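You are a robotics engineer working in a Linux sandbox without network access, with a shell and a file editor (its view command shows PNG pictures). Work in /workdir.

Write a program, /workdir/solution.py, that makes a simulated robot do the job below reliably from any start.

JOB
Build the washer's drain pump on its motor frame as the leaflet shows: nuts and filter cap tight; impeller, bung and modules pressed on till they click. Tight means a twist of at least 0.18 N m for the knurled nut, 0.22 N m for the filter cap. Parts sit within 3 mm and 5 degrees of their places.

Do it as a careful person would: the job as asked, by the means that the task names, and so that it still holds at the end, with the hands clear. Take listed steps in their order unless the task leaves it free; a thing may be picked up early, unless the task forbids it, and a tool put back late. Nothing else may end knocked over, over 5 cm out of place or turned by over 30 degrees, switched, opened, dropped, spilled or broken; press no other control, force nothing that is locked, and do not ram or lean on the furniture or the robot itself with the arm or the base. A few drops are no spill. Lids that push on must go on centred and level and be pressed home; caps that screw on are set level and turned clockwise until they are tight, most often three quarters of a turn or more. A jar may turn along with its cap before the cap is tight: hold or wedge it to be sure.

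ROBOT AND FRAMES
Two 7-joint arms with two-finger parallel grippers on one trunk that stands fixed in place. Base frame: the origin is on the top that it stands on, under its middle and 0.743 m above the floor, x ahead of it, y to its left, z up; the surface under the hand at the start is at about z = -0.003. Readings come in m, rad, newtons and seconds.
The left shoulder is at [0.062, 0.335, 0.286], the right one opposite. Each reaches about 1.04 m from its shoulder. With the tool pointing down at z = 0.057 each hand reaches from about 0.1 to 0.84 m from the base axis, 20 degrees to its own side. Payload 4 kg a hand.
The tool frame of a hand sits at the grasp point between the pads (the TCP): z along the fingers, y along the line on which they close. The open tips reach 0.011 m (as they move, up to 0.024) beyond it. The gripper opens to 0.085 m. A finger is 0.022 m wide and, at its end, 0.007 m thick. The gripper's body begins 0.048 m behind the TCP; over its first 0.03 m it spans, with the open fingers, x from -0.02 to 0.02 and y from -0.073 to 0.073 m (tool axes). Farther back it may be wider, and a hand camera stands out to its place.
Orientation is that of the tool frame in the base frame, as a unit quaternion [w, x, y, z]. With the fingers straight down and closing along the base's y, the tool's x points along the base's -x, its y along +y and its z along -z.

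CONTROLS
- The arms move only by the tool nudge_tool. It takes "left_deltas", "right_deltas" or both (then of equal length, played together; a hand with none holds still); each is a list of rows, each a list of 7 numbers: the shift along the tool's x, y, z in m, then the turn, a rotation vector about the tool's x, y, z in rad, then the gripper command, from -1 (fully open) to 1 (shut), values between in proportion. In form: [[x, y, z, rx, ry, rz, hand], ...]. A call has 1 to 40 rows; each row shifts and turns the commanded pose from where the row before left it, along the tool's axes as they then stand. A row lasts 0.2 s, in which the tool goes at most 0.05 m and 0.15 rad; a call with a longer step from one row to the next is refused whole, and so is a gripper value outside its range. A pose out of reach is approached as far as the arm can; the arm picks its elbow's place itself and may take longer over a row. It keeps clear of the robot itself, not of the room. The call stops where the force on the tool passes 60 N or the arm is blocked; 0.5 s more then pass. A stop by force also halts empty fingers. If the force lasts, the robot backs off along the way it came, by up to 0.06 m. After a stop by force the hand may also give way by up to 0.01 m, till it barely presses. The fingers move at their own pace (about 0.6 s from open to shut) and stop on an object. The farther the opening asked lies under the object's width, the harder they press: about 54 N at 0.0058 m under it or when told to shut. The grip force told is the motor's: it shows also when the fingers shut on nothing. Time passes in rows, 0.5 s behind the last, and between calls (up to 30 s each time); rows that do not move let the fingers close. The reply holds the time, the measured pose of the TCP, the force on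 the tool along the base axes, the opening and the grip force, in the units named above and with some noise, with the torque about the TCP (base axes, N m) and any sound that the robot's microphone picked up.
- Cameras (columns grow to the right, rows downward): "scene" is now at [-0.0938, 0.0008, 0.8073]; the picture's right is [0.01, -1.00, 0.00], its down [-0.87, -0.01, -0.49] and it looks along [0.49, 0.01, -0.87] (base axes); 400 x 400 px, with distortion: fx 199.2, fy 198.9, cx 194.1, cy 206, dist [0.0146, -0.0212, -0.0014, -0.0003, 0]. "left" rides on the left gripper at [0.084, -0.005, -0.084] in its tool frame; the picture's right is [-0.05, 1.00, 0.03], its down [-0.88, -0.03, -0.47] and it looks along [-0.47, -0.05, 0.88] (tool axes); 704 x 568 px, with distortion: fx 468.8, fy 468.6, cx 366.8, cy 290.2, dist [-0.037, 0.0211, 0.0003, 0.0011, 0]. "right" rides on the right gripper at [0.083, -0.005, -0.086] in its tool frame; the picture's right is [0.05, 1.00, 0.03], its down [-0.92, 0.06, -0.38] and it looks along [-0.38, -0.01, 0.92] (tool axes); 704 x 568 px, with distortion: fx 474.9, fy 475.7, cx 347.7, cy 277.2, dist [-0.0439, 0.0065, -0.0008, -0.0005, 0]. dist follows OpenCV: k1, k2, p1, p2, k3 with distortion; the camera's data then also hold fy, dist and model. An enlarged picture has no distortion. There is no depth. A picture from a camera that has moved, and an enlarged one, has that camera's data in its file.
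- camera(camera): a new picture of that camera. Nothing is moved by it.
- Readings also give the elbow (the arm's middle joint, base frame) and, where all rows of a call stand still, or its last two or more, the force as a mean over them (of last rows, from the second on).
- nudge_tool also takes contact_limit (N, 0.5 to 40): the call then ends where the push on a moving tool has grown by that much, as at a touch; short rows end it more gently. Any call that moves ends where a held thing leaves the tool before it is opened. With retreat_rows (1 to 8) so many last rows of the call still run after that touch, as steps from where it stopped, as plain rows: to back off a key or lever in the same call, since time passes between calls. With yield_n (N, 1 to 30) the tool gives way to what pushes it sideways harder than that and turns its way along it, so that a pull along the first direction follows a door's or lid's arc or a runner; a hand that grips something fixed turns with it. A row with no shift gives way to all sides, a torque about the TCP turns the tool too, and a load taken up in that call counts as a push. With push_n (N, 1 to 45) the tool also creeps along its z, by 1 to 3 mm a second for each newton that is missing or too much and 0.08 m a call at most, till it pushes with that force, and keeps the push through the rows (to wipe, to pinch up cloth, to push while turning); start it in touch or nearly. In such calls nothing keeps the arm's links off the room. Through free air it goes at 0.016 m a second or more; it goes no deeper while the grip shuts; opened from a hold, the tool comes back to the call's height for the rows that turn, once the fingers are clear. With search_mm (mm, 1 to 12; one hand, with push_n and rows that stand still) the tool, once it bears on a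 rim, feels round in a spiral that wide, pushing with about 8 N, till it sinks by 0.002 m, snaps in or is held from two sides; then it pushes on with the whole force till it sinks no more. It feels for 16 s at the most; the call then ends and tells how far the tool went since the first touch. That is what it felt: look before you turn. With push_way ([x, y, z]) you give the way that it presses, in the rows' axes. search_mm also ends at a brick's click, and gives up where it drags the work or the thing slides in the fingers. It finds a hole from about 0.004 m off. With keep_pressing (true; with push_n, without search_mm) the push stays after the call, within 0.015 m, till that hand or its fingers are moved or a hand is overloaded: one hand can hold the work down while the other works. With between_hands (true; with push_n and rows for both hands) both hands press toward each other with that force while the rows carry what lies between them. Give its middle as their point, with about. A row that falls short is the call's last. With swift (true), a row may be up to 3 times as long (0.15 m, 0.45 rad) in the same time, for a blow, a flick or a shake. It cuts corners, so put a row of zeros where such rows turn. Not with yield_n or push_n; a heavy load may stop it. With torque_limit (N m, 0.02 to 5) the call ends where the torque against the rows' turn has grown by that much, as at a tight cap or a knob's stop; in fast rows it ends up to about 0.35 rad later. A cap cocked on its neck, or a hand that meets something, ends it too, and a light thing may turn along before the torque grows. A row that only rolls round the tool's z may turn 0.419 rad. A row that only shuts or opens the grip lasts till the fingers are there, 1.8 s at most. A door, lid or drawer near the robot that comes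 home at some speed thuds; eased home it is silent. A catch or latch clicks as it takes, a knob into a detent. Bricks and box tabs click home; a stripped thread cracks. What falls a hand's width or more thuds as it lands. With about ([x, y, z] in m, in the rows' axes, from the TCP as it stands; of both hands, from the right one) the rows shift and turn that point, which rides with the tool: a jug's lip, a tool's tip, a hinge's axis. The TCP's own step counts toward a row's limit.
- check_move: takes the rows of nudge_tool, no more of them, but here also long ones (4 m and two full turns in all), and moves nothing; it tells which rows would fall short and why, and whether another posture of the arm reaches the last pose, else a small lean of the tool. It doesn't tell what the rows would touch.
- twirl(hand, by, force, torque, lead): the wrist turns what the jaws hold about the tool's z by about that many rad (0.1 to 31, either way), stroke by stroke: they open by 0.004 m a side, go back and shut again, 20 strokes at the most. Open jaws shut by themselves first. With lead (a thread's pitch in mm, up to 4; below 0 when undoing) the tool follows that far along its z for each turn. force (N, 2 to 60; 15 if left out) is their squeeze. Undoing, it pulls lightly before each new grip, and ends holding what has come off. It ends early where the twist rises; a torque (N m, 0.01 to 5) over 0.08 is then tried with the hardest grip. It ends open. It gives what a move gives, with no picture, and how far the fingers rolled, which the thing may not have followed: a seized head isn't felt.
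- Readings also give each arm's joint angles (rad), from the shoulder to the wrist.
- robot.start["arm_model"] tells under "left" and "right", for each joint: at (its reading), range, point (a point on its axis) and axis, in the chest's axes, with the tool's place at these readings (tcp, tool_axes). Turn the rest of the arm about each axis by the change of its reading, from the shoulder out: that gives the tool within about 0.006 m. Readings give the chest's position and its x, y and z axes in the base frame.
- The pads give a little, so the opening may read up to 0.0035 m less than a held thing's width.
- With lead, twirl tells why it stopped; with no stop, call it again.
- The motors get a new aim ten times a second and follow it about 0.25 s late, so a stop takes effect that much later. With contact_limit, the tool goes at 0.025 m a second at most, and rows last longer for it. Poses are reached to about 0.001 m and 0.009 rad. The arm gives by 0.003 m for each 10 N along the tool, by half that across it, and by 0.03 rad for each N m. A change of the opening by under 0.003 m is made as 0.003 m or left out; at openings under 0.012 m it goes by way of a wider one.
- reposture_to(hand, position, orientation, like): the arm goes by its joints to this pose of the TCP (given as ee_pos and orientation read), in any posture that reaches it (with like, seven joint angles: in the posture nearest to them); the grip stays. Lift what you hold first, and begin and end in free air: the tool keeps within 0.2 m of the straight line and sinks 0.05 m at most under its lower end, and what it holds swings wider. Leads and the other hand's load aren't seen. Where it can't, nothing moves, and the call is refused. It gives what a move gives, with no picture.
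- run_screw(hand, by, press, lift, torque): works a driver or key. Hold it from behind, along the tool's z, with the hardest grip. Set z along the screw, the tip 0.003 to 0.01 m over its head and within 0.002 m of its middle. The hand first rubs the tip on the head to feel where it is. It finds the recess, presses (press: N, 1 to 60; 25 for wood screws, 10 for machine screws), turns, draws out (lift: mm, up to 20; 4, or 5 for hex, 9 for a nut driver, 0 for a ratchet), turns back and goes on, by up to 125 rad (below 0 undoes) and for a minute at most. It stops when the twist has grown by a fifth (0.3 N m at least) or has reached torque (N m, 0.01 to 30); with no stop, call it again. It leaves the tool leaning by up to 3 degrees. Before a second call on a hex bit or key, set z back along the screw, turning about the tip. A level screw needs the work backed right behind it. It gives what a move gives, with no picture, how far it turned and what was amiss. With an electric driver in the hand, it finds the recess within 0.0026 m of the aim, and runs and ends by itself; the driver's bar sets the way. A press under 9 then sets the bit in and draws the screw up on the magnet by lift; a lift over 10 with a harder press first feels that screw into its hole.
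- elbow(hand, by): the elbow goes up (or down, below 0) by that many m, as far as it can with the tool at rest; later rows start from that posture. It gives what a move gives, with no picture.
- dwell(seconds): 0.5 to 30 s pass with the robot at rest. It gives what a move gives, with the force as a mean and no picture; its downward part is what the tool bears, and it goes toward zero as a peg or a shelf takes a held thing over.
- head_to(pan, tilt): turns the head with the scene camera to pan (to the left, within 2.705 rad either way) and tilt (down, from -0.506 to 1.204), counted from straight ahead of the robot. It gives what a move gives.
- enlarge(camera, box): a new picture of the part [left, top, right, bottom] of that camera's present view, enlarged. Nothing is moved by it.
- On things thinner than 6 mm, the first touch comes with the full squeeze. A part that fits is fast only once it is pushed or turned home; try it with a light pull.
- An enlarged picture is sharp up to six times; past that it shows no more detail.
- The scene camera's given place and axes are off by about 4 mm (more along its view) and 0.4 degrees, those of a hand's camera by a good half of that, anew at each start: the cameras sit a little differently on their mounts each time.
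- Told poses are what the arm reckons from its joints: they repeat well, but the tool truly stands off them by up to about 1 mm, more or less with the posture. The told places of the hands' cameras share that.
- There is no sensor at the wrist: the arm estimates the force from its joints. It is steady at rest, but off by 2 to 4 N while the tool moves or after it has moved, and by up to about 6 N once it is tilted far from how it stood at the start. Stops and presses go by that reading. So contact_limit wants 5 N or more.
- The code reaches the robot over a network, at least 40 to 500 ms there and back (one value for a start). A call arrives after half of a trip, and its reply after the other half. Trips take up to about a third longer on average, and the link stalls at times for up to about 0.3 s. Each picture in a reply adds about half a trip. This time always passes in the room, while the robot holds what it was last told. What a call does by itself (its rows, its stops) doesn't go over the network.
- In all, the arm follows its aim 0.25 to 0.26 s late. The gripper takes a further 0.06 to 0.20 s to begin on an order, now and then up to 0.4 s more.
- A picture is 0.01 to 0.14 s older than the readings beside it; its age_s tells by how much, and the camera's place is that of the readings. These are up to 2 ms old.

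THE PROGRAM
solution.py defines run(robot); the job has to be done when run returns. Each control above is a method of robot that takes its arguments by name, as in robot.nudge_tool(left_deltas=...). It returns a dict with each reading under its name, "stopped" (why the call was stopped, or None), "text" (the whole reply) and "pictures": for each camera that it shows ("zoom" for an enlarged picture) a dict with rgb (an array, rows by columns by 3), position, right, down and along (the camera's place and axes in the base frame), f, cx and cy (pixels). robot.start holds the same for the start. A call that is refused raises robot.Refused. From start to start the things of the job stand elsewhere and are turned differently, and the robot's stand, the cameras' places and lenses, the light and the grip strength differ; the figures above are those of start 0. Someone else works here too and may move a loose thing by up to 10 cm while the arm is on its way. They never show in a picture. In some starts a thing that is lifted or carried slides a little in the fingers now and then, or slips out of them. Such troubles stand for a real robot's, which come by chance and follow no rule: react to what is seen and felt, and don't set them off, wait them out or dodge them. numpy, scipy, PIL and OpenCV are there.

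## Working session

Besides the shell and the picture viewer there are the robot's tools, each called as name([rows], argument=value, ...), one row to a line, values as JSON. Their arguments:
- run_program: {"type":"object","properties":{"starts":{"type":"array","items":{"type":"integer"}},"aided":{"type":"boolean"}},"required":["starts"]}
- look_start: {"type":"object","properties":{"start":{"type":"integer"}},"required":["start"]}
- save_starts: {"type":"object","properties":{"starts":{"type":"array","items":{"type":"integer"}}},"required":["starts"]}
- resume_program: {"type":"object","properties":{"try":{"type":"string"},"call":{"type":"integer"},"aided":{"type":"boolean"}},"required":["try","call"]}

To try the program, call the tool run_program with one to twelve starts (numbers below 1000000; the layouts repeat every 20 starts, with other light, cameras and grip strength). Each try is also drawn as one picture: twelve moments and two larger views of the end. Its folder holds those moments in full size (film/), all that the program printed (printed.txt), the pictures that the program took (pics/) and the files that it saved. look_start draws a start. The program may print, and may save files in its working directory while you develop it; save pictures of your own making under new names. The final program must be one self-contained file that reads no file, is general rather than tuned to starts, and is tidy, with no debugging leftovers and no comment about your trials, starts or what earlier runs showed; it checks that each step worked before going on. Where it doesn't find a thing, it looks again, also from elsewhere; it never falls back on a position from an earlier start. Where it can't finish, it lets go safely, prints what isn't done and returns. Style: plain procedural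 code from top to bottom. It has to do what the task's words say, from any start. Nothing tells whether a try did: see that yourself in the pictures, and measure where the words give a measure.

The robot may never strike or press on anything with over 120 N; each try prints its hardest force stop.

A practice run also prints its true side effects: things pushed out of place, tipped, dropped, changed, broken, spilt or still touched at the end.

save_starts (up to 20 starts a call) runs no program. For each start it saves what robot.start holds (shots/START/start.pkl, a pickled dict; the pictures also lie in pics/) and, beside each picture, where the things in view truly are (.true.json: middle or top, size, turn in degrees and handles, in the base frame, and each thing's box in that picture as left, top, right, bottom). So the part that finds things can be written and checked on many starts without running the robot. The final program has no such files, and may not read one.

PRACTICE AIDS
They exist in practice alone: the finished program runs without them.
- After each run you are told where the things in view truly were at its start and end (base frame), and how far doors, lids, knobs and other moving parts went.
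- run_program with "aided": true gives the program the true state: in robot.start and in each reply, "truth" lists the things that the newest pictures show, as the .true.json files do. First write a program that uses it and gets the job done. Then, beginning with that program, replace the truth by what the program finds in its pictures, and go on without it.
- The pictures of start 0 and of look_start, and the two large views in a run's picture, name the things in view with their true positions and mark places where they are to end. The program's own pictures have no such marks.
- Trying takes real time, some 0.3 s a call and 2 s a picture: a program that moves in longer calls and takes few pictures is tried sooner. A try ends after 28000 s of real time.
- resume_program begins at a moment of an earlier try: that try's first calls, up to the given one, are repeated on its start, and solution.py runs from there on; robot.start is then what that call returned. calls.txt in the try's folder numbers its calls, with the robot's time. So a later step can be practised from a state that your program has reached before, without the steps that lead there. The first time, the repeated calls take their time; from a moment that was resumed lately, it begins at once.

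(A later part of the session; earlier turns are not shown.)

```bash
cd /workdir && wc -l src/*.py dev/wrap.py && cat src/10_geom.py src/20_parts.py src/25_hand.py
```

```text
  160 src/10_geom.py
   78 src/20_parts.py
   25 src/25_hand.py
  113 src/30_fit.py
  232 src/35_find.py
  115 src/37_map.py
  220 src/40_motion.py
   58 src/50_look.py
  123 src/60_survey.py
  103 src/70_plan.py
   85 src/80_track.py
  112 src/85_hold.py
  231 src/90_fit.py
   37 dev/wrap.py
 1692 total
from contextlib import suppress

import cv2
import numpy as np
from scipy import ndimage
from scipy.optimize import least_squares
from scipy.spatial.transform import Rotation

MM = 0.001
X, Y, Z = np.eye(3)
HANDS = ("left", "right")


# ---------------------------------------------------------------- poses (4 x 4 matrices)

def turn(vector):
    return cv2.Rodrigues(np.asarray(vector, float))[0]


def turn_vector(matrix):
    return Rotation.from_matrix(matrix[:3, :3]).as_rotvec()


def pose(place=(0, 0, 0), axes=np.eye(3)):
    result = np.eye(4)
    result[:3, :3], result[:3, 3] = axes, place
    return result


def spin(vector):
    return pose(axes=turn(vector))


def inverse(a):
    return pose(-a[:3, :3].T @ a[:3, 3], a[:3, :3].T)


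def apply(a, points):
    return points @ a[:3, :3].T + a[:3, 3]


def raised(a, height):
    return pose(height * Z) @ a


def yaw_of(a):
    return np.arctan2(a[1, 0], a[0, 0])


def wrap(angle, period=2 * np.pi):
    return (angle + period / 2) % period - period / 2


def length(vectors):
    return np.linalg.norm(vectors, axis=-1)


def unit(vectors):
    return vectors / (length(vectors)[..., None] + 1e-12)


def gap(a, b):
    """Distance and angle between two poses."""
    return length(a[:3, 3] - b[:3, 3]), length(turn_vector(inverse(a) @ b))


# ---------------------------------------------------------------- shapes
# A shape is a list of convex solids. Each has corner points, bounding planes, the planes of
# its bore (if any) and rims: closed runs of points that show as edges from one side.

def circle(radius, height, count=40):
    angles = np.arange(count) * 2 * np.pi / count
    return np.c_[radius * np.cos(angles), radius * np.sin(angles), np.full(count, float(height))]


def oblong(half_x, half_y, height):
    return np.array([[half_x, half_y, height], [-half_x, half_y, height],
                     [-half_x, -half_y, height], [half_x, -half_y, height]], float)


def walls(outline):
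    normals = unit(np.cross(np.roll(outline, -1, 0) - outline, Z))
    return np.c_[normals, -(normals * outline).sum(1)]


def solid(points, outline, low, high, bore, rims, at):
    planes = np.vstack([walls(outline), [0, 0, 1, -high], [0, 0, -1, low]])
    body = dict(points=np.vstack(points), planes=planes, rims=rims,
                bore=np.zeros((0, 4)) if bore is None else walls(bore))
    return placed([body], pose((*at, 0)))


def disc(radius, low, high, bevel=0.0, bore=0.0, at=(0, 0)):
    points = [circle(radius - bevel, low), circle(radius, low + bevel),
              circle(radius, high - bevel), circle(radius - bevel, high)]
    rims = []
    for height, side in ((high, 1), (low, -1)):
        rings = {(radius, bevel), (radius - bevel, 0.0)} | ({(bore, 0.9), (bore + 0.9, 0.0)} if bore else set())
        rims += [(circle(size, height - side * sunk), side * Z) for size, sunk in sorted(rings)]
    return solid(points, circle(radius - bevel / 2, 0, 20), low, high,
                 circle(1.02 * bore + 0.9, 0, 20) if bore else None, rims, at)


def block(size_x, size_y, low, high, rounding=0.0, hole=(0, 0), at=(0, 0)):
    half_x, half_y = size_x / 2 - rounding, size_y / 2 - rounding
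    core = np.vstack([oblong(half_x, half_y, low + rounding), oblong(half_x, half_y, high - rounding)])
    ball = np.vstack([circle(np.cos(a), np.sin(a), 12) for a in np.radians(range(-90, 91, 30))])
    points = (core[:, None] + rounding * ball).reshape(-1, 3) if rounding else core
    edge = 0.7 * rounding
    rims = []
    for height, side in ((high, 1), (low, -1)):
        if rounding < 0.7:
            rims.append((oblong(half_x + edge, half_y + edge, height - side * (rounding - edge)), side * Z))
        if hole[0]:
            rims.append((oblong(hole[0] / 2, hole[1] / 2, height), side * Z))
    return solid([points], oblong(half_x + edge, half_y + edge, 0), low + rounding - edge,
                 high - rounding + edge, oblong(hole[0] / 2, hole[1] / 2, 0) if hole[0] else None, rims, at)


def placed(shape, a, scale=1.0):
    def moved(planes):
        normals = planes[:, :3] @ a[:3, :3].T
        return np.c_[normals, scale * planes[:, 3] - normals @ a[:3, 3]]
    return [dict(body, points=apply(a, scale * body["points"]), planes=moved(body["planes"]),
                 bore=moved(body["bore"]),
                 rims=[(apply(a, scale * rim), a[:3, :3] @ side) for rim, side in body["rims"]])
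            for body in shape]


def pair(shape):
    """The shape and its mirror image across the plane x = 0."""
    return shape + placed(shape, pose(axes=np.diag([-1, 1, 1])))


def corners(shape):
    return np.vstack([body["points"] for body in shape])


def hidden(points, eye, shape, owner=None):
    """Which points the solids hide from the eye; owner names a solid that a point ignores."""
    result = np.zeros(len(points), bool)
    rays = unit(eye - points)
    for index, body in enumerate(shape):
        middle = body["points"].mean(0)
        reach = length(body["points"] - middle).max()
        near = ~result & (length(np.cross(middle - points, rays)) < reach)
        near = np.flatnonzero(near if owner is None else near & (owner != index))
        normals, offsets = body["planes"][:, :3], body["planes"][:, 3] + 0.08 * MM
        slope = rays[near] @ normals.T + 1e-12
        crossing = -(points[near] @ normals.T + offsets) / slope
        enters = np.where(slope < 0, crossing, 0).max(1, initial=0)
        leaves = np.where(slope > 0, crossing, 9).min(1, initial=9)
        blocked = leaves > enters
        if len(body["bore"]):
            ends = points[near] + np.array([enters, leaves])[..., None] * rays[near]
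            blocked &= (ends @ body["bore"][:, :3].T + body["bore"][:, 3]).max((0, 2), initial=0) > 0.08 * MM
        result[near] = blocked
    return result


# ---------------------------------------------------------------- the kit
# Sizes are in mm at scale 1. Each part stands on z = 0 the way up that it is fitted. The
# frame's x runs to the right along its length, its y to the back, away from the sockets.

def ring(radius, bore, height):
    return disc(radius, 0, height, 0.5, bore)


SLOPE = np.radians(61)
SHAPES = {
    "frame": (block(209.2, 117.4, 0, 10, 1, at=(0, -9.1)) + block(156, 58, 10, 24, 0.5) + disc(3, 23, 42, 0.9)
              + pair(disc(3.7, 10, 11.3, at=(95, 40)) + disc(3.7, 10, 11.3, at=(95, -58.1))
                     + block(13, 13, 22, 54, 1.2, at=(29.7, 0)) + disc(7, 24, 56, at=(66, 0))
                     + disc(3, 55, 101.5, 0.8, at=(66, 0)) + block(26, 20, 10, 20, 1, at=(40, -55))
                     + block(9.3, 3.5, 19, 30, 0.7, at=(40, -55)))),
    "leaflet": placed(block(424, 304, -4, 0, at=(0, 152)), pose(2 * Z, turn(SLOPE * X))),
    "rotor": disc(11.5, 0, 29, 1) + disc(4, 28, 55, 0.5) + disc(3, 54, 64, 0.9),
    "coil": (block(28.2, 28.2, 0, 1.8, 0.3, (16.3, 16.3)) + block(27.1, 27.1, 1.8, 26.2, 0.3, (16.3, 16.3))
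             + block(28.2, 28.2, 26.2, 28, 0.3, (16.3, 16.3))),
    "plate": block(158, 58, 0, 8, 0.3) + disc(19.4, 7, 21, 0.5, 16.6) + pair(disc(10, 7, 16, 0.5, 3.5, at=(66, 0))),
    "gasket": ring(28, 20, 8),
    "seal": ring(11, 4.3, 11),
    "impeller": disc(7.5, 0, 14, 1) + block(31, 3, 0.6, 12.6, 0.7) + block(3, 31, 0.6, 12.6, 0.7),
    "housing": (ring(26, 19.9, 62) + block(156, 22, 0, 6, 0.3) + pair(disc(3.9, 5.9, 6.1, at=(66, 0)))
                + block(18, 30, 1.5, 19.4, 1, at=(0, -37.5)) + disc(4, 18, 29.5, 0.8, at=(0, -45))
                + placed(disc(11, 22, 53.5, 0.5) + disc(12, 46, 49), pose(30 * Z, turn(-np.pi / 2 * X)))),
    "buffer": ring(9, 3.5, 9),
    "nut": disc(13, 4.5, 15, 0.5, 3.4) + disc(7, 0, 5, 0.5, 3.4),
    "filter": disc(18.8, 0, 45, 1),
    "cap": disc(29.5, 0, 28, 1) + block(43.3, 12, 27, 42, 2),
    "capacitor": block(22, 15, 0, 26, 1.9),
    "cut-out": block(22, 15, 0, 26, 1.9),
    "bung": disc(8, 0, 18, 1),
}

# Ranges of hue (degrees), colour strength and brightness, all taken against the bench top.
ANY = (-999, 999)
PAINTS = {
    "red": ((5, 42), (0.33, 9), ANY),
    "copper": ((25, 62), (0.3, 9), (-9, -0.1)),
    "orange": ((46, 72), (0.45, 9), ANY),
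    "yellow": ((70, 96), (0.3, 9), ANY),
    "brass": ((60, 94), (0.3, 9), ANY),
    "green": ((140, 220), (0.1, 0.5), (-9, -0.2)),
    "teal": ((188, 222), (0.28, 9), ANY),
    "blue": ((226, 262), (0.25, 9), ANY),
    "card": ((30, 95), (0.2, 9), ANY),
    "wood": ((15, 95), (0.11, 0.7), (-0.14, 9)),
    "cream": ((40, 130), (0.09, 0.35), (0, 9)),
    "white": (ANY, (-9, 0.3), (0.14, 9)),
    "black": (ANY, (-9, 0.17), (-9, -0.42)),
}

# Per kind: its paints, how far its edges count without them, the width and height of the patch
# that it makes from above, the share of a turn after which it looks the same (0 if it is round),
# and which of its own directions may point down when it lies on the bench.
KINDS = {
    "frame": dict(paints="green", plain=0.6, patch=(190, 10), period=1, downs=[-Z]),
    "cap": dict(paints="blue", plain=0, patch=(58, 22), period=1 / 2, downs=[-Z, X, Y]),
    "gasket": dict(paints="red", plain=0, patch=(80, 5), period=0, downs=[-Z]),
    "capacitor": dict(paints="blue", plain=0, patch=(23, 10), period=1 / 2, downs=[Y, X, -Z]),
    "cut-out": dict(paints="red", plain=0, patch=(23, 10), period=1 / 2, downs=[Y, X, -Z]),
    "seal": dict(paints="teal", plain=0, patch=(22, 7), period=0, downs=[-Z, Y]),
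    "bung": dict(paints="orange", plain=0.1, patch=(16, 12), period=0, downs=[-Z, Y]),
    "impeller": dict(paints="yellow", plain=0.2, patch=(22, 10), period=1 / 4, downs=[-Z, Z]),
    "nut": dict(paints="brass", plain=0.2, patch=(26, 12), period=0, downs=[-Z, Z, Y]),
    "coil": dict(paints="copper cream white", plain=0.4, patch=(30, 20), period=1 / 4, downs=[-Z, Y]),
    "plate": dict(paints="cream white", plain=0.7, patch=(100, 12), period=1 / 2, downs=[-Z]),
    "filter": dict(paints="white", plain=0.8, patch=(38, 36), period=0, downs=[-Z, Y]),
    "rotor": dict(paints="black", plain=0.2, patch=(23, 18), period=0, downs=[-Z, Y]),
    "buffer": dict(paints="black", plain=0.2, patch=(18, 6), period=0, downs=[-Z, Y]),
    "housing": dict(paints="black", plain=1.1, patch=(44, 50), period=1, downs=[-Z]),
}
MODULES = ("capacitor", "cut-out")
CLICKS = MODULES + ("impeller", "bung")
THREADS = {"nut": (1.0, 0.33), "cap": (3.0, 0.38)}


def tip_reach(opening):
    """How far the finger tips stand beyond the TCP at this opening."""
    return np.sqrt(0.0575 ** 2 - (opening / 2 - 0.0057) ** 2) - 0.033


def finger_shape(opening):
    """Both fingers with their links, in the tool's frame."""
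    tip, pad = tip_reach(opening) / MM, opening / 2 / MM
    knuckle, root = np.array([0, pad + 25.5, tip - 51]), np.array([0, 53 + 0.25 * pad, -66 - 0.5 * pad])
    along = unit(knuckle - root)
    finger = (block(22, 7.5, tip - 38, tip, at=(0, pad + 3.75))
              + block(15, 8, tip - 40, tip - 6, at=(0, pad + 10))
              + block(31, 17, -62, tip - 36, at=(0, pad + 7.5))
              + placed(block(30, 16, -8, length(knuckle - root) + 8),
                       pose(root, np.array([X, np.cross(along, X), along]).T)))
    return placed(finger + placed(finger, spin(np.pi * Z)), np.eye(4), MM)


def wrist_shape(mount):
    """The gripper's body, the wrist and what rides on them, in the tool's frame."""
    body = (block(42, 100, -100, -58) + disc(44, -330, -98) + block(24, 40, -126, -86, at=(-45, 0))
            + block(50, 100, -165, -125, at=(55, 0)) + block(50, 12, -130, -100, at=(60, 0)))
    return placed(body, np.eye(4), MM) + placed(block(28, 28, -32, -2), mount, MM)
```

```bash
cd /workdir && cat src/40_motion.py src/50_look.py src/60_survey.py
```

```text
# ---------------------------------------------------------------- moving the arms

OPEN = 0.085
STRETCH = 0.716
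STIFFNESS = 2700
WRIST = -0.31 * Z
DOWN = pose(axes=np.diag([-1.0, 1.0, -1.0]))
state = {}
arms = {}


class Trouble(Exception):
    """A step did not go as intended."""


def call(control, **arguments):
    try:
        reply = getattr(state["robot"], control)(**arguments)
    except state["robot"].Refused as refusal:
        raise Trouble(f"{control} was refused: {refusal}") from None
    state["last"] = reply
    if "time_s" in reply:
        state["reply"] = reply
    return reply


def reading(hand, name):
    return np.array(state["reply"][f"{hand}_{name}"], float)


def tool(hand):
    return pose(reading(hand, "ee_pos"), Rotation.from_quat(np.roll(reading(hand, "orientation"), -1)).as_matrix())


def downward(place, yaw=0.0, lean=0.0):
    """A tool pose that points down, its camera looking towards yaw; lean tips the camera's side up."""
    return pose(place, turn(yaw * Z)) @ DOWN @ spin(lean * Y)


def other(hand):
    return HANDS[hand == "left"]


def shoulder(hand):
    return apply(state["chest"], arms[hand]["model"]["point"][1])


def heading_of(hand, place):
    return np.arctan2(*(place - shoulder(hand))[1::-1])


def forward(hand, joints):
    """The tool's pose at these joint angles, and a point on and the direction of each joint's axis."""
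    model = arms[hand]["model"]
    chain, points, axes = state["chest"], [], []
    for point, axis, angle in zip(model["point"], model["axis"], joints - model["at"]):
        points.append(apply(chain, point))
        axes.append(chain[:3, :3] @ axis)
        rotation = turn(axis * angle)
        chain = chain @ pose(point - rotation @ point, rotation)
    return chain @ pose(model["tcp"], model["tool_axes"].T), np.array(points), np.array(axes)


def posture(hand, target, margin=0.1):
    """Joint angles, elbow up, that reach the target clear of the joints' ends; None if there are none."""
    model = arms[hand]["model"]
    wrist = apply(inverse(state["chest"]) @ target, WRIST) - model["point"][1]
    if not 0.24 < length(wrist) < STRETCH - 0.1 * margin:
        return None
    heading = np.arctan2(wrist[1], wrist[0]) * model["axis"][0, 2]
    joints = np.array([heading, 0.5, 0, 1.6, 0, 1.04, 0])
    joints[6] = yaw_of(inverse(forward(hand, joints)[0]) @ target) * np.sign(model["axis"][6] @ model["tool_axes"][2])
    for _ in range(25):
        now, points, axes = forward(hand, joints)
        miss = np.r_[target[:3, 3] - now[:3, 3], 0.3 * cv2.Rodrigues(target[:3, :3] @ now[:3, :3].T)[0][:, 0]]
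        if length(miss) < 0.2 * MM:
            joints = wrap(joints)
            slack = np.minimum(joints - model["range"][:, 0], model["range"][:, 1] - joints)
            return joints if (slack > margin * np.array([1, 1, 1, 0.3, 1, 1, 3])).all() else None
        slopes = np.vstack([np.cross(axes, now[:3, 3] - points).T, 0.3 * axes.T]) * [1, 1, 0, 1, 1, 1, 1]
        step = slopes.T @ np.linalg.solve(slopes @ slopes.T + 1e-5 * np.eye(6), miss)
        joints = joints + step * min(1, 0.5 / np.abs(step).max())
    return None


def between(start, end, share):
    return pose(start[:3, 3] + share * (end[:3, 3] - start[:3, 3]),
                start[:3, :3] @ turn(share * turn_vector(inverse(start) @ end)))


def line(start, end, stride=0.045, swing=0.14):
    """Poses from just after start to end, in even steps."""
    count = int(max(np.divide(gap(start, end), (stride, swing)))) + 1
    return [between(start, end, share) for share in np.arange(1, count + 1) / count]


def aim(hand):
    """The pose that the arm is commanded to. The readings scatter round it, and rows start from it."""
    return arms[hand]["aim"]


def reckon_aim(hand, anew, push=0.0):
    """Refine the aim with the latest reading, or take it anew from the reading and the downward push."""
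    arm, now = arms[hand], raised(tool(hand), -push / STIFFNESS)
    anew = anew or np.greater(gap(now, arm["aim"]), (0.003, 0.03)).any()
    arm["readings"] = 1 if anew else min(arm["readings"] + 1, 6)
    arm["aim"] = now if anew else between(arm["aim"], now, 1 / arm["readings"])


def rows_for(hand, poses):
    steps = [inverse(before) @ after for before, after in zip([aim(hand)] + poses, poses)]
    return [np.r_[step[:3, 3], turn_vector(step), 1 - 2 * arms[hand]["opening"] / OPEN].tolist() for step in steps]


def follow(hand, poses, opening=None, **options):
    """Send the tool through these poses, one row each. Returns the reply."""
    if opening is not None:
        arms[hand]["opening"] = float(np.clip(opening, 0, OPEN))
    rows = rows_for(hand, poses)
    for first in range(0, len(rows), 40):
        reply = call("nudge_tool", **{f"{hand}_deltas": rows[first:first + 40]}, **options)
        if reply["stopped"]:
            break
    moved, arms[hand]["aim"] = poses[-1] is not aim(hand), poses[-1]
    if "push_n" in options:
        reckon_aim(hand, True, reading(hand, "wrist_force")[2])
    elif reply["stopped"] or moved and not options:
        reckon_aim(hand, bool(reply["stopped"]))
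    return reply


def move(hand, target, opening=None, stride=0.045, **options):
    return follow(hand, line(aim(hand), target, stride) + [target], opening, **options)


def cruise(hand, poses, opening=None):
    """Follow poses on which nothing should stop the hand."""
    stopped = follow(hand, poses + poses[-1:], opening)["stopped"]
    if stopped:
        raise Trouble(stopped)


def grip(hand, opening):
    follow(hand, [aim(hand)], opening)
    return float(reading(hand, "grip_width"))


def swing_path(hand, target, goal):
    """Poses from the tool to the target round the shoulder, turning the wrist the way its joint allows."""
    start, now = aim(hand), reading(hand, "joint angles")
    ends = np.array([start[:3, 3], target[:3, 3]]) - shoulder(hand)
    radii, headings = length(ends[:, :2]), np.arctan2(ends[:, 1], ends[:, 0])
    sweep = length([radii.max() * (headings[1] - headings[0]), radii[1] - radii[0], ends[1, 2] - ends[0, 2]])
    between = [forward(hand, now + share * (goal - now))[0] for share in np.linspace(0, 1, 13)]
    count = int(max(sweep / 0.04, sum(gap(a, b)[1] for a, b in zip(between, between[1:])) / 0.13)) + 1
    path = []
    for share in np.arange(1, count) / count:
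        radius, heading, height = (np.interp(share, [0, 1], v) for v in (radii, headings, ends[:, 2]))
        path.append(pose(shoulder(hand) + [radius * np.cos(heading), radius * np.sin(heading), height],
                         forward(hand, now + share * (goal - now))[0][:3, :3]))
    return [start] + path + [target]


def within_reach(hand, target):
    """The target, drawn in towards the shoulder if the arm is too short for it."""
    wrist = apply(target, WRIST) - shoulder(hand)
    excess = length(wrist[:2]) - np.sqrt(max((STRETCH - 0.006) ** 2 - wrist[2] ** 2, 0.04))
    return pose(-max(excess, 0) * unit(wrist * [1, 1, 0])) @ target


def draped(hand, path, points):
    """The path lifted into one arc on which these points of the tool clear all that is on the bench."""
    roof = np.maximum(obstacles()[-1], 0.06) + 0.018
    lifts = [max(0, depths_in(roof, apply(step, points)).max()) for step in path]
    heights = np.array([step[2, 3] for step in path]) + lifts
    heights = np.maximum(heights, ndimage.maximum_filter1d(heights * (np.array(lifts) > 0), 3))
    heights = np.minimum(np.maximum.accumulate(heights), np.maximum.accumulate(heights[::-1])[::-1])
    return [within_reach(hand, raised(step, height - step[2, 3])) for step, height in zip(path, heights)]


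def reposture(hand, target, joints):
    """Let the arm go by its joints to the target, in the posture nearest to these joint angles."""
    call("reposture_to", hand=hand, position=target[:3, 3].tolist(), like=joints.tolist(),
         orientation=np.roll(Rotation.from_matrix(target[:3, :3]).as_quat(), 1).tolist())
    reckon_aim(hand, True)


def travel(hand, target, opening=None):
    """Take the hand and its load up, across and down to the target."""
    goal = posture(hand, target, 0)
    if goal is None:
        raise Trouble(f"the {hand} arm does not reach")
    widths = [float(reading(hand, "grip_width"))] + ([] if opening is None else [opening])
    points, hold = [hand_points(hand, width) for width in widths], arms[hand]["hold"]
    if hold:
        points.append(apply(hold["pose"], skin(shape_of(hold["part"]["kind"]), 0.008)) + 0.005 * Z)
    arc = draped(hand, swing_path(hand, target, goal), np.vstack(points))
    if gap(aim(hand), arc[0])[0] > 0.008:
        cruise(hand, line(aim(hand), arc[0]))
    path = [step for before, after in zip([aim(hand)] + arc[1:], arc[1:]) for step in line(before, after, 0.049, 0.148)]
    samples = path[::-1][::1 + len(path) // 40][::-1]
    if "every row is in reach" in call("check_move", **{f"{hand}_deltas": rows_for(hand, samples)})["text"]:
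        cruise(hand, path, opening)
    else:
        note("check_move", state["last"]["text"][:300])
    if np.greater(gap(tool(hand), arc[-1]), (0.012, 0.06)).any():
        top = max(max(step[2, 3] for step in arc), world["level"] + 0.3)
        high = [within_reach(hand, raised(step, top - step[2, 3])) for step in swing_path(hand, target, goal)]
        move(hand, high[0], opening)
        try:
            reposture(hand, high[-1], goal)
        except Trouble:
            for step in high[4::4] + high[-1:]:
                cruise(hand, line(aim(hand), step))
    if gap(aim(hand), target)[0] > 0.002:
        cruise(hand, line(aim(hand), target, 0.03))
    if np.greater(gap(tool(hand), target), (0.006, 0.05)).any():
        raise Trouble(f"the {hand} hand did not get to its place")


# ---------------------------------------------------------------- looking

def camera_pose(picture):
    axes = np.array([picture["right"], picture["down"], picture["along"]]).T
    return pose(picture["position"], Rotation.from_matrix(axes).as_matrix())


def lens(camera):
    """What a camera would see now, without taking a picture."""
    picture = state["cameras"][camera]
    eye = tool(camera) @ arms[camera]["mount"] @ arms[camera]["trim"] if camera in HANDS else camera_pose(picture)
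    return dict(rgb=picture["rgb"], f=picture["f"], centre=np.array([picture["cx"], picture["cy"]]), eye=eye)


def look(camera, points=None, margin=0.0):
    """Take a view: the whole field, or enlarged to hold these points and a margin round them."""
    whole = lens(camera)
    size = np.array(whole["rgb"].shape[1::-1], float)
    middle, share = size / 2, 1.0
    if points is not None:
        pixels = np.clip(project(whole, points), 0, size)
        border = margin * whole["f"] / length(points - whole["eye"][:3, 3]).min()
        share = np.clip(((np.ptp(pixels, axis=0) + 2 * border) / size).max(), 1 / 6, 1)
        middle = np.clip((pixels.min(0) + pixels.max(0)) / 2, share * size / 2, size - share * size / 2)
    box = np.clip(np.r_[middle - share * size / 2, middle + share * size / 2], 0, np.r_[size, size])
    picture = call("enlarge", camera=camera, box=box.tolist())["pictures"]["zoom"]
    view = dict(rgb=picture["rgb"], tones=cv2.GaussianBlur(tones(picture["rgb"]), (0, 0), 0.8), f=picture["f"],
                centre=np.array([picture["cx"], picture["cy"]]), eye=camera_pose(picture), fingers=[])
    if camera in HANDS:
        view["hand"] = camera
        view["tool"] = view["eye"] @ inverse(arms[camera]["mount"])
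        view["eye"] = view["eye"] @ arms[camera]["trim"]
        view["fingers"] = placed(finger_shape(float(reading(camera, "grip_width"))), view["tool"])
    return view


def eye_on(hand, point, distance, yaw, lean):
    """The tool pose at which the hand's camera has the point in clear view at that distance."""
    eye = downward((0, 0, 0), yaw, lean) @ arms[hand]["mount"]
    return downward(point - apply(eye, distance * unit(Z - 0.1 * Y)), yaw, lean)


def wake(robot):
    """Take over the readings that the robot starts with."""
    start = robot.start
    state.update(robot=robot, reply=start, cameras=dict(start["pictures"]),
                 chest=pose(start["chest position"], Rotation.from_matrix(np.transpose(start["chest axes"])).as_matrix()))
    for camera in HANDS + ("scene",):
        if camera not in state["cameras"]:
            state["cameras"][camera] = call("camera", camera=camera)["pictures"][camera]
    for hand in HANDS:
        model = {name: np.array(value, float) for name, value in start["arm_model"][hand].items()}
        model.update(axis=unit(model["axis"]), tool_axes=Rotation.from_matrix(model["tool_axes"]).as_matrix())
        arms[hand] = dict(model=model, opening=OPEN, trim=np.eye(4), hold=None,
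                          mount=inverse(tool(hand)) @ camera_pose(state["cameras"][hand]))
        reckon_aim(hand, True)


# ---------------------------------------------------------------- getting to know the bench

def outward(hand):
    return 1 if hand == "left" else -1


def perch(hand, x, y):
    """Bring the hand high over its own side, its camera looking straight down, and untwist the arm there."""
    target = downward((x, outward(hand) * (y + 0.04), 0.35), outward(hand) * np.pi / 2, 0.4)
    if gap(tool(hand), target)[0] > 0.03:
        travel(hand, target, OPEN)
        if np.abs(reading(hand, "joint angles")[[2, 4]]).max() > 1.0:
            note("untwist", hand, reading(hand, "joint angles"))
            with suppress(Trouble):
                reposture(hand, target, posture(hand, target, 0))
            note("now", reading(hand, "joint angles"))


def park(hand):
    perch(hand, 0.26, 0.55)


def frame_views(hand):
    """Views of the frame from far and near and from several sides."""
    frame, views = world["frame"], []
    for distance, aside in ((0.42, 2.9), (0.42, 0.4), (0.24, 0.4), (0.24, 2.3), (0.24, 1.2)):
        yaw = heading_of(hand, frame[:3, 3]) + outward(hand) * aside
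        options = [eye_on(hand, apply(frame, 0.03 * Z), nearer * distance, yaw - outward(hand) * back * aside, lean)
                   for lean in (0, -0.25, 0.25) for nearer in (1, 0.9) for back in (0, 0.2, 0.4)]
        options = [option for option in options if option[2, 3] > 0.14 and posture(hand, option) is not None]
        if options:
            travel(hand, options[0], OPEN)
            call("dwell", seconds=0.5)
            views.append(look(hand, corners(shape_of("frame", frame)), 0.025))
    return views


def calibrate(hand, views):
    """Find how the hand's camera truly sits, the frame's pose and the kit's scale from views of the frame."""
    arm, frame, sightings = arms[hand], world["frame"], []
    for view in views:
        where, _ = locate(view, "frame", [frame @ spin(a * Z) for a in (-0.06, -0.03, 0, 0.03, 0.06)], 0.03)
        for reach in (6 * MM, 3 * MM):
            where, support = fit([view], shape_of("frame"), where, [0.02] * 3 + [0.02] * 3, reach=reach)
        if support > 0.55:
            sightings.append((view["tool"] @ arm["mount"], inverse(view["eye"]) @ where))
    if len(sightings) < 3:
        raise Trouble(f"the {hand} camera does not make out the frame")

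    def misfit(x):
        errors = [inverse(pose(x[6:9], turn(x[9:12]) @ turn(yaw_of(frame) * Z))) @ eye @ pose(x[:3], turn(x[3:6]))
                  @ pose(seen[:3, 3] * (1 + x[12]), seen[:3, :3]) for eye, seen in sightings]
        return np.r_[np.ravel([np.r_[error[:3, 3] / (0.25 * MM), turn_vector(error) / 0.002] for error in errors]),
                     x[:3] / (3 * MM), x[3:6] / 0.005, x[9:11] / 0.002, x[12] / 0.05]

    x = least_squares(misfit, np.r_[np.zeros(6), frame[:3, 3], np.zeros(4)], x_scale=MM, loss="soft_l1", f_scale=2).x
    arm["trim"] = pose(x[:3], turn(x[3:6]))
    world.update(frame=pose(x[6:9], turn((yaw_of(frame) + x[11]) * Z)), level=x[8], scale=world["scale"] * (1 + x[12]))


def touch_core(hand):
    """Correct the camera's height on the hand by a light touch on the frame's core."""
    frame = world["frame"]
    spot = apply(frame, world["scale"] * MM * np.array([0, -20, 24])) + tip_reach(0) * Z
    touching = downward(spot, yaw_of(frame) + np.pi / 2)
    if posture(hand, raised(touching, 0.1)) is None:
        return
    travel(hand, raised(touching, 0.1), 0)
    move(hand, raised(touching, 0.02), stride=0.03)
    touched = move(hand, raised(touching, -0.014), stride=3 * MM, contact_limit=6)["stopped"]
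    error = tool(hand)[2, 3] - spot[2]
    move(hand, raised(touching, 0.1))
    if touched and abs(error) < 0.012:
        arms[hand]["trim"] = pose(-error * arms[hand]["mount"][2, :3]) @ arms[hand]["trim"]
        world.update(frame=raised(frame, error), level=world["level"] + error)


def sweep(hand):
    """Views that cover the hand's side of the bench."""
    views = []
    for x, y in ((0.56, 0.06), (0.24, 0.06), (0.26, 0.3), (0.56, 0.3), (0.54, 0.5), (0.26, 0.55)):
        perch(hand, x, y)
        views.append(look(hand))
    return views


def find_parts(views, kinds):
    """Give a place to each part of these kinds that has none and that the views show."""
    for kind in kinds:
        for downs in (KINDS[kind]["downs"][:1], KINDS[kind]["downs"]):
            missing = [part for part in parts if part["kind"] == kind and part["pose"] is None]
            if missing:
                for part, (where, score) in zip(missing, search(views, kind, downs, things(), len(missing))):
                    if score > 0.45:
                        part["pose"] = where
                    note("found", kind, where[:3, 3], score)


def survey():
    """Find the frame, calibrate both hands on it, and map the bench with the parts on it."""
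    world["cartons"][:] = 0.26
    park("right")
    views = sweep("left") + sweep("right")
    world["cartons"][:] = 0
    frames = search(views, "frame", [-Z], [], 1)
    if not frames or frames[0][1] < 0.3:
        raise Trouble("the motor frame was not found")
    world["frame"] = frames[0][0]
    for hand in HANDS[::-1]:
        world["leaflet"] = find_leaflet(views)
        world["cartons"] = carton_heights(views, "card", things())
        park(other(hand))
        calibrate(hand, frame_views(hand))
        touch_core(hand)
        arms[hand]["frame"] = world["frame"]
        note(hand, world["frame"][:3, 3] / MM, world["scale"])
        for view in views:
            view["eye"] = view["tool"] @ arms[view["hand"]]["mount"] @ arms[view["hand"]]["trim"]
    world["leaflet"] = find_leaflet(views)
    find_parts(views, list(KINDS)[1:])
    world["cartons"] = np.maximum(carton_heights(views, "card white", things()), wood_heights(views, things()))
```

```bash
cd /workdir && cat src/70_plan.py src/80_track.py src/85_hold.py
```

```text
# ---------------------------------------------------------------- choosing a grasp
# A grasp is the tool's pose in the part's frame. The jaws always close across the part's axis.

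# Per kind, in mm: the width between the jaws, the height of the grip's middle, how far the tips
# pass it, and the height under which they must not go.
GRIPS = {
    "rotor": (23, 19, 8, 3), "coil": (28, 15, 8, 2), "plate": (38.8, 15, 5, 10), "gasket": (56, 4, 2.5, 1.5),
    "seal": (22, 7, 2, 5), "impeller": (31, 7, 4, 2), "housing": (52, 52, 8, 44), "buffer": (18, 4.5, 2.5, 2),
    "nut": (26, 11, 2, 3), "filter": (37.6, 41, 3, 38), "cap": (59, 20, 6, 5), "capacitor": (22, 17, 4, 2),
    "cut-out": (22, 17, 4, 2), "bung": (16, 12, 5, 2),
}
LEANS = sorted(np.radians(range(-170, 181, 10)), key=abs)
HOVER = 0.06
SEATED = 0.0028


def width_of(kind):
    return GRIPS[kind][0] * world["scale"] * MM


def grasp_for(kind, start, azimuth, lean):
    """The grasp from this side and at this lean, drawn back so that no corner of a pad goes too low."""
    width, middle, beyond, lowest = np.array(GRIPS[kind]) * world["scale"] * MM
    tips = start @ downward(middle * Z, azimuth, lean) @ pose(beyond * Z)
    floor = max(apply(start, lowest * Z)[2] if start[2, 2] > 0.9 else -1, world["level"] + 1.5 * MM)
    slope, lack = tips[2, 0], max(0, floor - tips[2, 3] + 0.011 * abs(tips[2, 0]))
    slide = min(0.005, lack / (abs(slope) + 1e-6), 0.015 * abs(slope))
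    back = (lack - slide * abs(slope)) / max(-tips[2, 2], 0.3) + tip_reach(width)
    return inverse(start) @ tips @ pose((np.sign(slope) * slide, 0, -back))


def effort(hand, target, maps, points):
    """How awkward it is for the hand to work at the target; from 1 on it cannot."""
    cost = crowding(maps, target, points) if target[2, 2] < -0.45 else np.inf
    joints = posture(hand, target) if cost < 2 else None
    if joints is None or posture(hand, raised(target, HOVER), 0.02) is None:
        return np.inf
    stretch = length(apply(target, WRIST) - shoulder(hand))
    return (cost + 0.1 * (1 + target[2, 2]) + 0.002 * joints[6] ** 2
            + np.interp(stretch, [0.24, 0.33, 0.64, 0.71], [0.15, 0, 0, 0.05]))


def best_move(kind, start, goal, maps, limit, barred=()):
    """The easiest way to take a part from one pose to another in one grasp, or None."""
    turns = {0: 1, 1 / 4: 6, 1 / 2: 12, 1: 24}[KINDS[kind]["period"]]
    sides = {"coil": range(0, 24, 6), "impeller": range(0, 24, 6), "capacitor": (6, 18), "cut-out": (6, 18)}
    points = {hand: hand_points(hand, width_of(kind) + 0.008) for hand in HANDS}
    best = None
    for lean in LEANS:
        for hand in HANDS:
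            takes = {side: start @ downward(0, side * np.pi / 12, lean) for side in sides.get(kind, range(24))}
            takes = [side for side, take in takes.items() if take[2, 2] < -0.45 and abs(take[2, 1]) < 0.22
                     and not any(hand == whose and gap(take, tried)[1] < 0.5 for whose, tried in barred)]
            penalty = (0.1 + (kind == "gasket")) * abs(lean) + 0.5 * lean ** 2 if start[2, 2] > 0.9 else 0.0
            if not takes or penalty >= limit:
                continue
            grasp = spin(-takes[0] * np.pi / 12 * Z) @ grasp_for(kind, start, takes[0] * np.pi / 12, lean)
            grasps = [spin(side * np.pi / 12 * Z) @ grasp for side in range(24)]
            picks = {side: effort(hand, start @ grasps[side], maps, points[hand]) for side in takes}
            for side in range(24):
                cost, take = min([(picks[take] + penalty, take) for take in takes if (side - take) % turns == 0],
                                 default=(np.inf, 0))
                cost += effort(hand, goal @ grasps[side], maps, points[hand]) if cost < limit else 0
                if cost < limit:
                    best = dict(cost=cost, hand=hand, grasp=grasps[take], goal=goal @ spin((side - take) * np.pi / 12 * Z))
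                    limit = cost
    return best


def free_spots(maps):
    """Roomy places on the bench that both arms reach."""
    room = cv2.distanceTransform(np.uint8(maps[0] <= 0), cv2.DIST_L2, 5) * CELL
    spots = CORNER + CELL * grid(range(room.shape[1]), range(room.shape[0]))
    merit = np.minimum(room, 0.1) - 0.2 * np.maximum(length(spots - [0.3, 0]), 0.06) - 9 * (np.abs(spots[..., 0] - 0.35) > 0.2)
    chosen = []
    for _ in range(3):
        chosen.append(spots.reshape(-1, 2)[merit.argmax()])
        merit[length(spots - chosen[-1]) < 0.1] = -9
    return [np.r_[spot, world["level"]] for spot in chosen]


def is_free(kind, rest, maps):
    return depths_in(maps[3], apply(raised(rest, MM), skin(shape_of(kind), 0.006))).max() < 0


def plan(part, seat, barred=()):
    """A move that takes the part to its seat or else to a place on the bench from which it gets there."""
    kind, start, maps = part["kind"], part["pose"], obstacles(part)
    best = best_move(kind, start, seat, maps, 3.0, barred)
    limit = best["cost"] - (0.9 if kind == "gasket" else 0.35) if best else 3.0
    down = -start[2, :3] if abs(start[2, 2]) < 0.5 else Y
    downs = [-Z] if start[2, 2] > 0.5 else [-Z, unit(down * [1, 1, 0])]
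    for spot in free_spots(maps) if limit > 0 else []:
        for rest in [resting(kind, spot, down, yaw) for down in downs for yaw in np.arange(6) * np.pi / 3]:
            first = is_free(kind, rest, maps) and best_move(kind, start, rest, maps, limit, barred)
            second = first and best_move(kind, rest, seat, maps, limit - first["cost"])
            if second:
                best, limit = dict(first, halfway=True), first["cost"] + second["cost"] - 0.05
    if best is None:
        raise Trouble(f"neither hand gets at the {kind}")
    return best


# ---------------------------------------------------------------- keeping track of a part

def sight(hand, part, spread=0.008):
    """Look at a part from where the hand is and refine its pose. Returns whether it is there."""
    kind, expected = part["kind"], part["pose"]
    view = look(hand, corners(shape_of(kind, expected)), spread + 0.006)
    where, score = locate(view, kind, [expected], spread, things(part))
    note("sight", kind, hand, "%.2f" % score, (where[:3, 3] - expected[:3, 3]) / MM, np.degrees(turn_vector(where @ inverse(expected))))
    if score > 0.42:
        part["pose"] = where
    return score > 0.42


def lose(part, place, what):
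    part.update(pose=None, last=place, slot_known=False)
    raise Trouble(f"the {part['kind']} {what}")


def visit(point, yaws, leans, distances):
    """Bring a camera to where it has the point in clear view. Returns its hand, or None if neither gets there."""
    maps = obstacles()
    for hand in sorted(HANDS, key=lambda hand: length(point - shoulder(hand))):
        points = hand_points(hand, OPEN)
        for option in [eye_on(hand, point, distance, yaw, lean) for yaw in yaws for distance in distances for lean in leans]:
            ray = np.linspace(point, apply(option, arms[hand]["mount"][:3, 3]), 100)[8:]
            if (depths_in(maps[0], ray).max() < 0 and crowding(maps, option, points) < 0.05
                    and posture(hand, option) is not None):
                park(other(hand))
                travel(hand, option, OPEN)
                return hand
    return None


def find_again(part):
    """Look for a part round where it was last, then all over the bench, then on the frame."""
    views = []
    for place, distances in ((part["last"], (0.34, 0.28)), (None, None), (apply(world["frame"], 0.05 * Z), (0.26, 0.3))):
        if place is None:
            for hand in HANDS:
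                park(other(hand))
                views += sweep(hand)
            find_parts(views, [part["kind"]])
        else:
            views = []
            for yaw in (0.5 * np.pi, -0.5 * np.pi, np.pi):
                hand = part["pose"] is None and visit(place + 0.03 * Z, yaw + np.array([0, 0.5, -0.5]), (0.1, 0.3, -0.2), distances)
                views += [look(hand)] if hand else []
                if len(views) > 1 and hand:
                    find_parts(views, [part["kind"]])
            if part["pose"] is None and len(views) > 1:
                where, score = search_askew(views, part["kind"], things())
                note("askew", score, where is None or (inverse(world["frame"]) @ where)[:3, 2:].T * [[1], [1000]])
                part["pose"] = where if score > 0.5 else None
        if part["pose"] is not None:
            return
    raise Trouble(f"the {part['kind']} was not found")


def slot_contrast(part, way):
    """How much darker the middle of a module's end is than its sides; None if no camera gets to see that end."""
    end = part["pose"] @ way
    facing = np.arctan2(end[1, 2], end[0, 2])
    hand = visit(end[:3, 3], facing + np.array([0, 0.4, -0.4, 0.7, -0.7]), (-0.3, 0), (0.2, 0.3))
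    if hand is None:
        return None
    if not sight(hand, part):
        lose(part, end[:3, 3], "is not where it was")
    end = part["pose"] @ way
    view = look(hand, corners(shape_of(part["kind"], end)), 0.006)
    spots = np.arange(-8, 9)[:, None] * X + np.arange(-1, 2)[:, None, None] * Y
    light = sample(view["tones"][..., 0], project(view, apply(end, world["scale"] * MM * spots))).mean(0)
    note("pic slot", light[[0, 1, -2, -1]].mean() - light[5:-5].mean())
    return light[[0, 1, -2, -1]].mean() - light[5:-5].mean()


def find_slot(part):
    """See at which end of a lying module its slot is, and turn its pose to match."""
    flip = pose(26 * MM * world["scale"] * Z, turn(np.pi * np.round(part["pose"][2, :3])))
    contrasts = [slot_contrast(part, way) for way in (np.eye(4), flip)]
    part["slot_known"] = contrasts != [None, None]
    here, there = (0.1 if contrast is None else contrast for contrast in contrasts)
    if there > here:
        part["pose"] = part["pose"] @ flip


# ---------------------------------------------------------------- holding a part
# An arm's hold has the part, its pose in the tool's frame, and how it looked when it was gripped.

SQUEEZES = {"gasket": 6 * MM, "seal": 3.5 * MM, "buffer": 3 * MM}


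def closed_on(kind):
    return width_of(kind) - SQUEEZES.get(kind, 0.01)


def take(part, hand, grasp):
    """Grip a part and lift it."""
    kind, opening = part["kind"], width_of(part["kind"]) + 0.008
    park(other(hand))
    travel(hand, raised(part["pose"] @ grasp, HOVER), opening)
    if not sight(hand, part):
        lose(part, part["pose"][:3, 3], "is not where it was")
    target = part["pose"] @ grasp
    move(hand, raised(target, HOVER - 0.005))
    if move(hand, target, stride=0.005, contact_limit=8)["stopped"] and tool(hand)[2, 3] - target[2, 3] > 0.002:
        note("blocked at", (tool(hand)[:3, 3] - target[:3, 3]) / MM)
        move(hand, raised(target, HOVER))
        part["barred"].append((hand, target))
        raise Trouble(f"the fingers met something on the way to the {kind}")
    if kind == "gasket":
        # This soft ring holds only if the tips reach right down, so they feel for what it lies on.
        move(hand, raised(target, -0.01), stride=0.002, contact_limit=6)
        move(hand, raised(target, tool(hand)[2, 3] - target[2, 3] + tip_reach(closed_on(kind)) - tip_reach(opening) + 0.5 * MM))
    width = grip(hand, closed_on(kind))
    view = look(hand, corners(shape_of(kind, part["pose"])), 0.012)
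    where, support = fit([view], shape_of(kind), part["pose"], [2 * MM, 2 * MM, 0.03 * MM, 0.002, 0.002, 0.05], things(part))
    note("gripped %.1f of %.1f, %.0f N, %.2f" % (width / MM, width_of(kind) / MM, reading(hand, "grip_force"), support), (inverse(target) @ tool(hand))[:3, 3] / MM, (inverse(target) @ (where - part["pose"]))[:3, 3] / MM)
    if support < 0.3 and kind != "gasket" or not -0.008 < width - width_of(kind) < 0.002:
        grip(hand, opening)
        move(hand, raised(target, HOVER), stride=0.02)
        raise Trouble(f"the {kind} is not between the fingers")
    looks, support = fit([view], shape_of(kind), where, [MM] * 3 + [0.02] * 3, things(part), 0.6 * MM)
    arms[hand]["hold"] = dict(part=part, width=width, support=support, looks=inverse(view["tool"]) @ looks,
                              pose=inverse(view["tool"]) @ (part["pose"] if kind == "gasket" else where))
    part["pose"] = None
    move(hand, raised(aim(hand), 0.04), stride=0.008)
    check_hold(hand)


def slip_seen(view, hold):
    """How a held part has moved in the tool's frame since it was gripped; None if it is gone."""
    shape, covers = shape_of(hold["part"]["kind"]), things()
    before = view["tool"] @ hold["looks"]
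    if hold["part"]["kind"] == "gasket":
        share, _ = paint_share(view, shape_of("gasket", view["tool"] @ hold["pose"]), "red", covers)
        note("gasket share %.2f" % share)
        return np.eye(4) if share > 0.25 else None
    _, kept = fit([view], shape, before, [0.05 * MM] * 3 + [0.002] * 3, covers, 0.4 * MM)
    note("kept %.2f/%.2f" % (kept, hold["support"]))
    if kept > 0.85 * hold["support"]:
        return np.eye(4)
    pinch = view["tool"] @ pose((tip_reach(hold["width"]) - 0.004) * Z)
    across = unit(pinch[:3, 1] * [1, 1, 0])
    fits = [fit([view], shape, raised(pinch @ spin(tilt * Y) @ inverse(pinch) @ before, shift),
                [0.1 * MM, 0.3 * MM, 3 * MM, 0.01, 0.15, 0.01], covers, axes=np.c_[np.cross(across, Z), across, Z],
                pivot=(inverse(before) @ pinch)[:3, 3])
            for tilt in (0, -0.2, 0.2, -0.45, 0.45, -0.8, 0.8) for shift in (0, -0.004, -0.009, 0.004, 0.009)]
    where, support = max(fits, key=lambda entry: entry[1] - np.dot(gap(entry[0], before), (8, 0.2)))
    note("slip %.2f" % support, (inverse(view["tool"]) @ where - hold["looks"])[:3, 3] / MM, np.degrees(turn_vector(inverse(view["tool"]) @ where @ inverse(hold["looks"]))))
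    if max(support, kept) < 0.5 * hold["support"]:
        return None
    return inverse(view["tool"]) @ where @ inverse(hold["looks"]) if support > kept + 0.1 else np.eye(4)


def check_hold(hand):
    """See how the part now sits in the fingers. Returns its pose in the tool's frame."""
    hold = arms[hand]["hold"]
    slip = slip_seen(look(hand, corners(shape_of(hold["part"]["kind"], tool(hand) @ hold["pose"])), 0.012), hold)
    if slip is None or reading(hand, "grip_width") < hold["width"] - 0.005:
        release(hand, None)
        lose(hold["part"], np.r_[tool(hand)[:2, 3], world["level"]], "slipped out of the fingers")
    hold.update(pose=slip @ hold["pose"], looks=slip @ hold["looks"])
    return hold["pose"]


def release(hand, where):
    """Take the push off, open the fingers and draw them up from the part, which stays at that pose."""
    part = arms[hand]["hold"]["part"]
    if tool(hand)[2, 3] - aim(hand)[2, 3] > MM:
        move(hand, tool(hand))
    # The gasket clings to the pads; stretched round the collar, it stays behind as they rise.
    grip(hand, width_of(part["kind"]) + (0.026 if part["kind"] == "gasket" else 0.008))
    arms[hand]["hold"], part["pose"] = None, where
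    clear = raised(aim(hand), 0.02)
    cruise(hand, line(aim(hand), clear, 0.004) + line(clear, within_reach(hand, raised(aim(hand), HOVER)), 0.02))


def set_down(hand, goal):
    """Put the held part on the bench."""
    travel(hand, raised(goal @ inverse(arms[hand]["hold"]["pose"]), 0.025))
    move(hand, raised(goal @ inverse(check_hold(hand)), 0.015))
    move(hand, raised(aim(hand), -0.019), stride=0.003, contact_limit=6)
    release(hand, goal)


def let_go(hand):
    """Put down on a free spot whatever the hand still holds."""
    if not arms[hand]["hold"]:
        return
    held, maps, kind = check_hold(hand), obstacles(), arms[hand]["hold"]["part"]["kind"]
    points = hand_points(hand, width_of(kind) + 0.008)
    downs = [-Z, Y, -Y] if Y.tolist() in np.array(KINDS[kind]["downs"]).tolist() else [-Z]
    rests = [resting(kind, spot, down, yaw) for spot in free_spots(maps) for down in downs for yaw in np.arange(12) * np.pi / 6]
    set_down(hand, min(rests, key=lambda rest: effort(hand, rest @ inverse(held), maps, points)
                       - 0.4 * rest[2, 2] + 9 * (not is_free(kind, rest, maps))))
```

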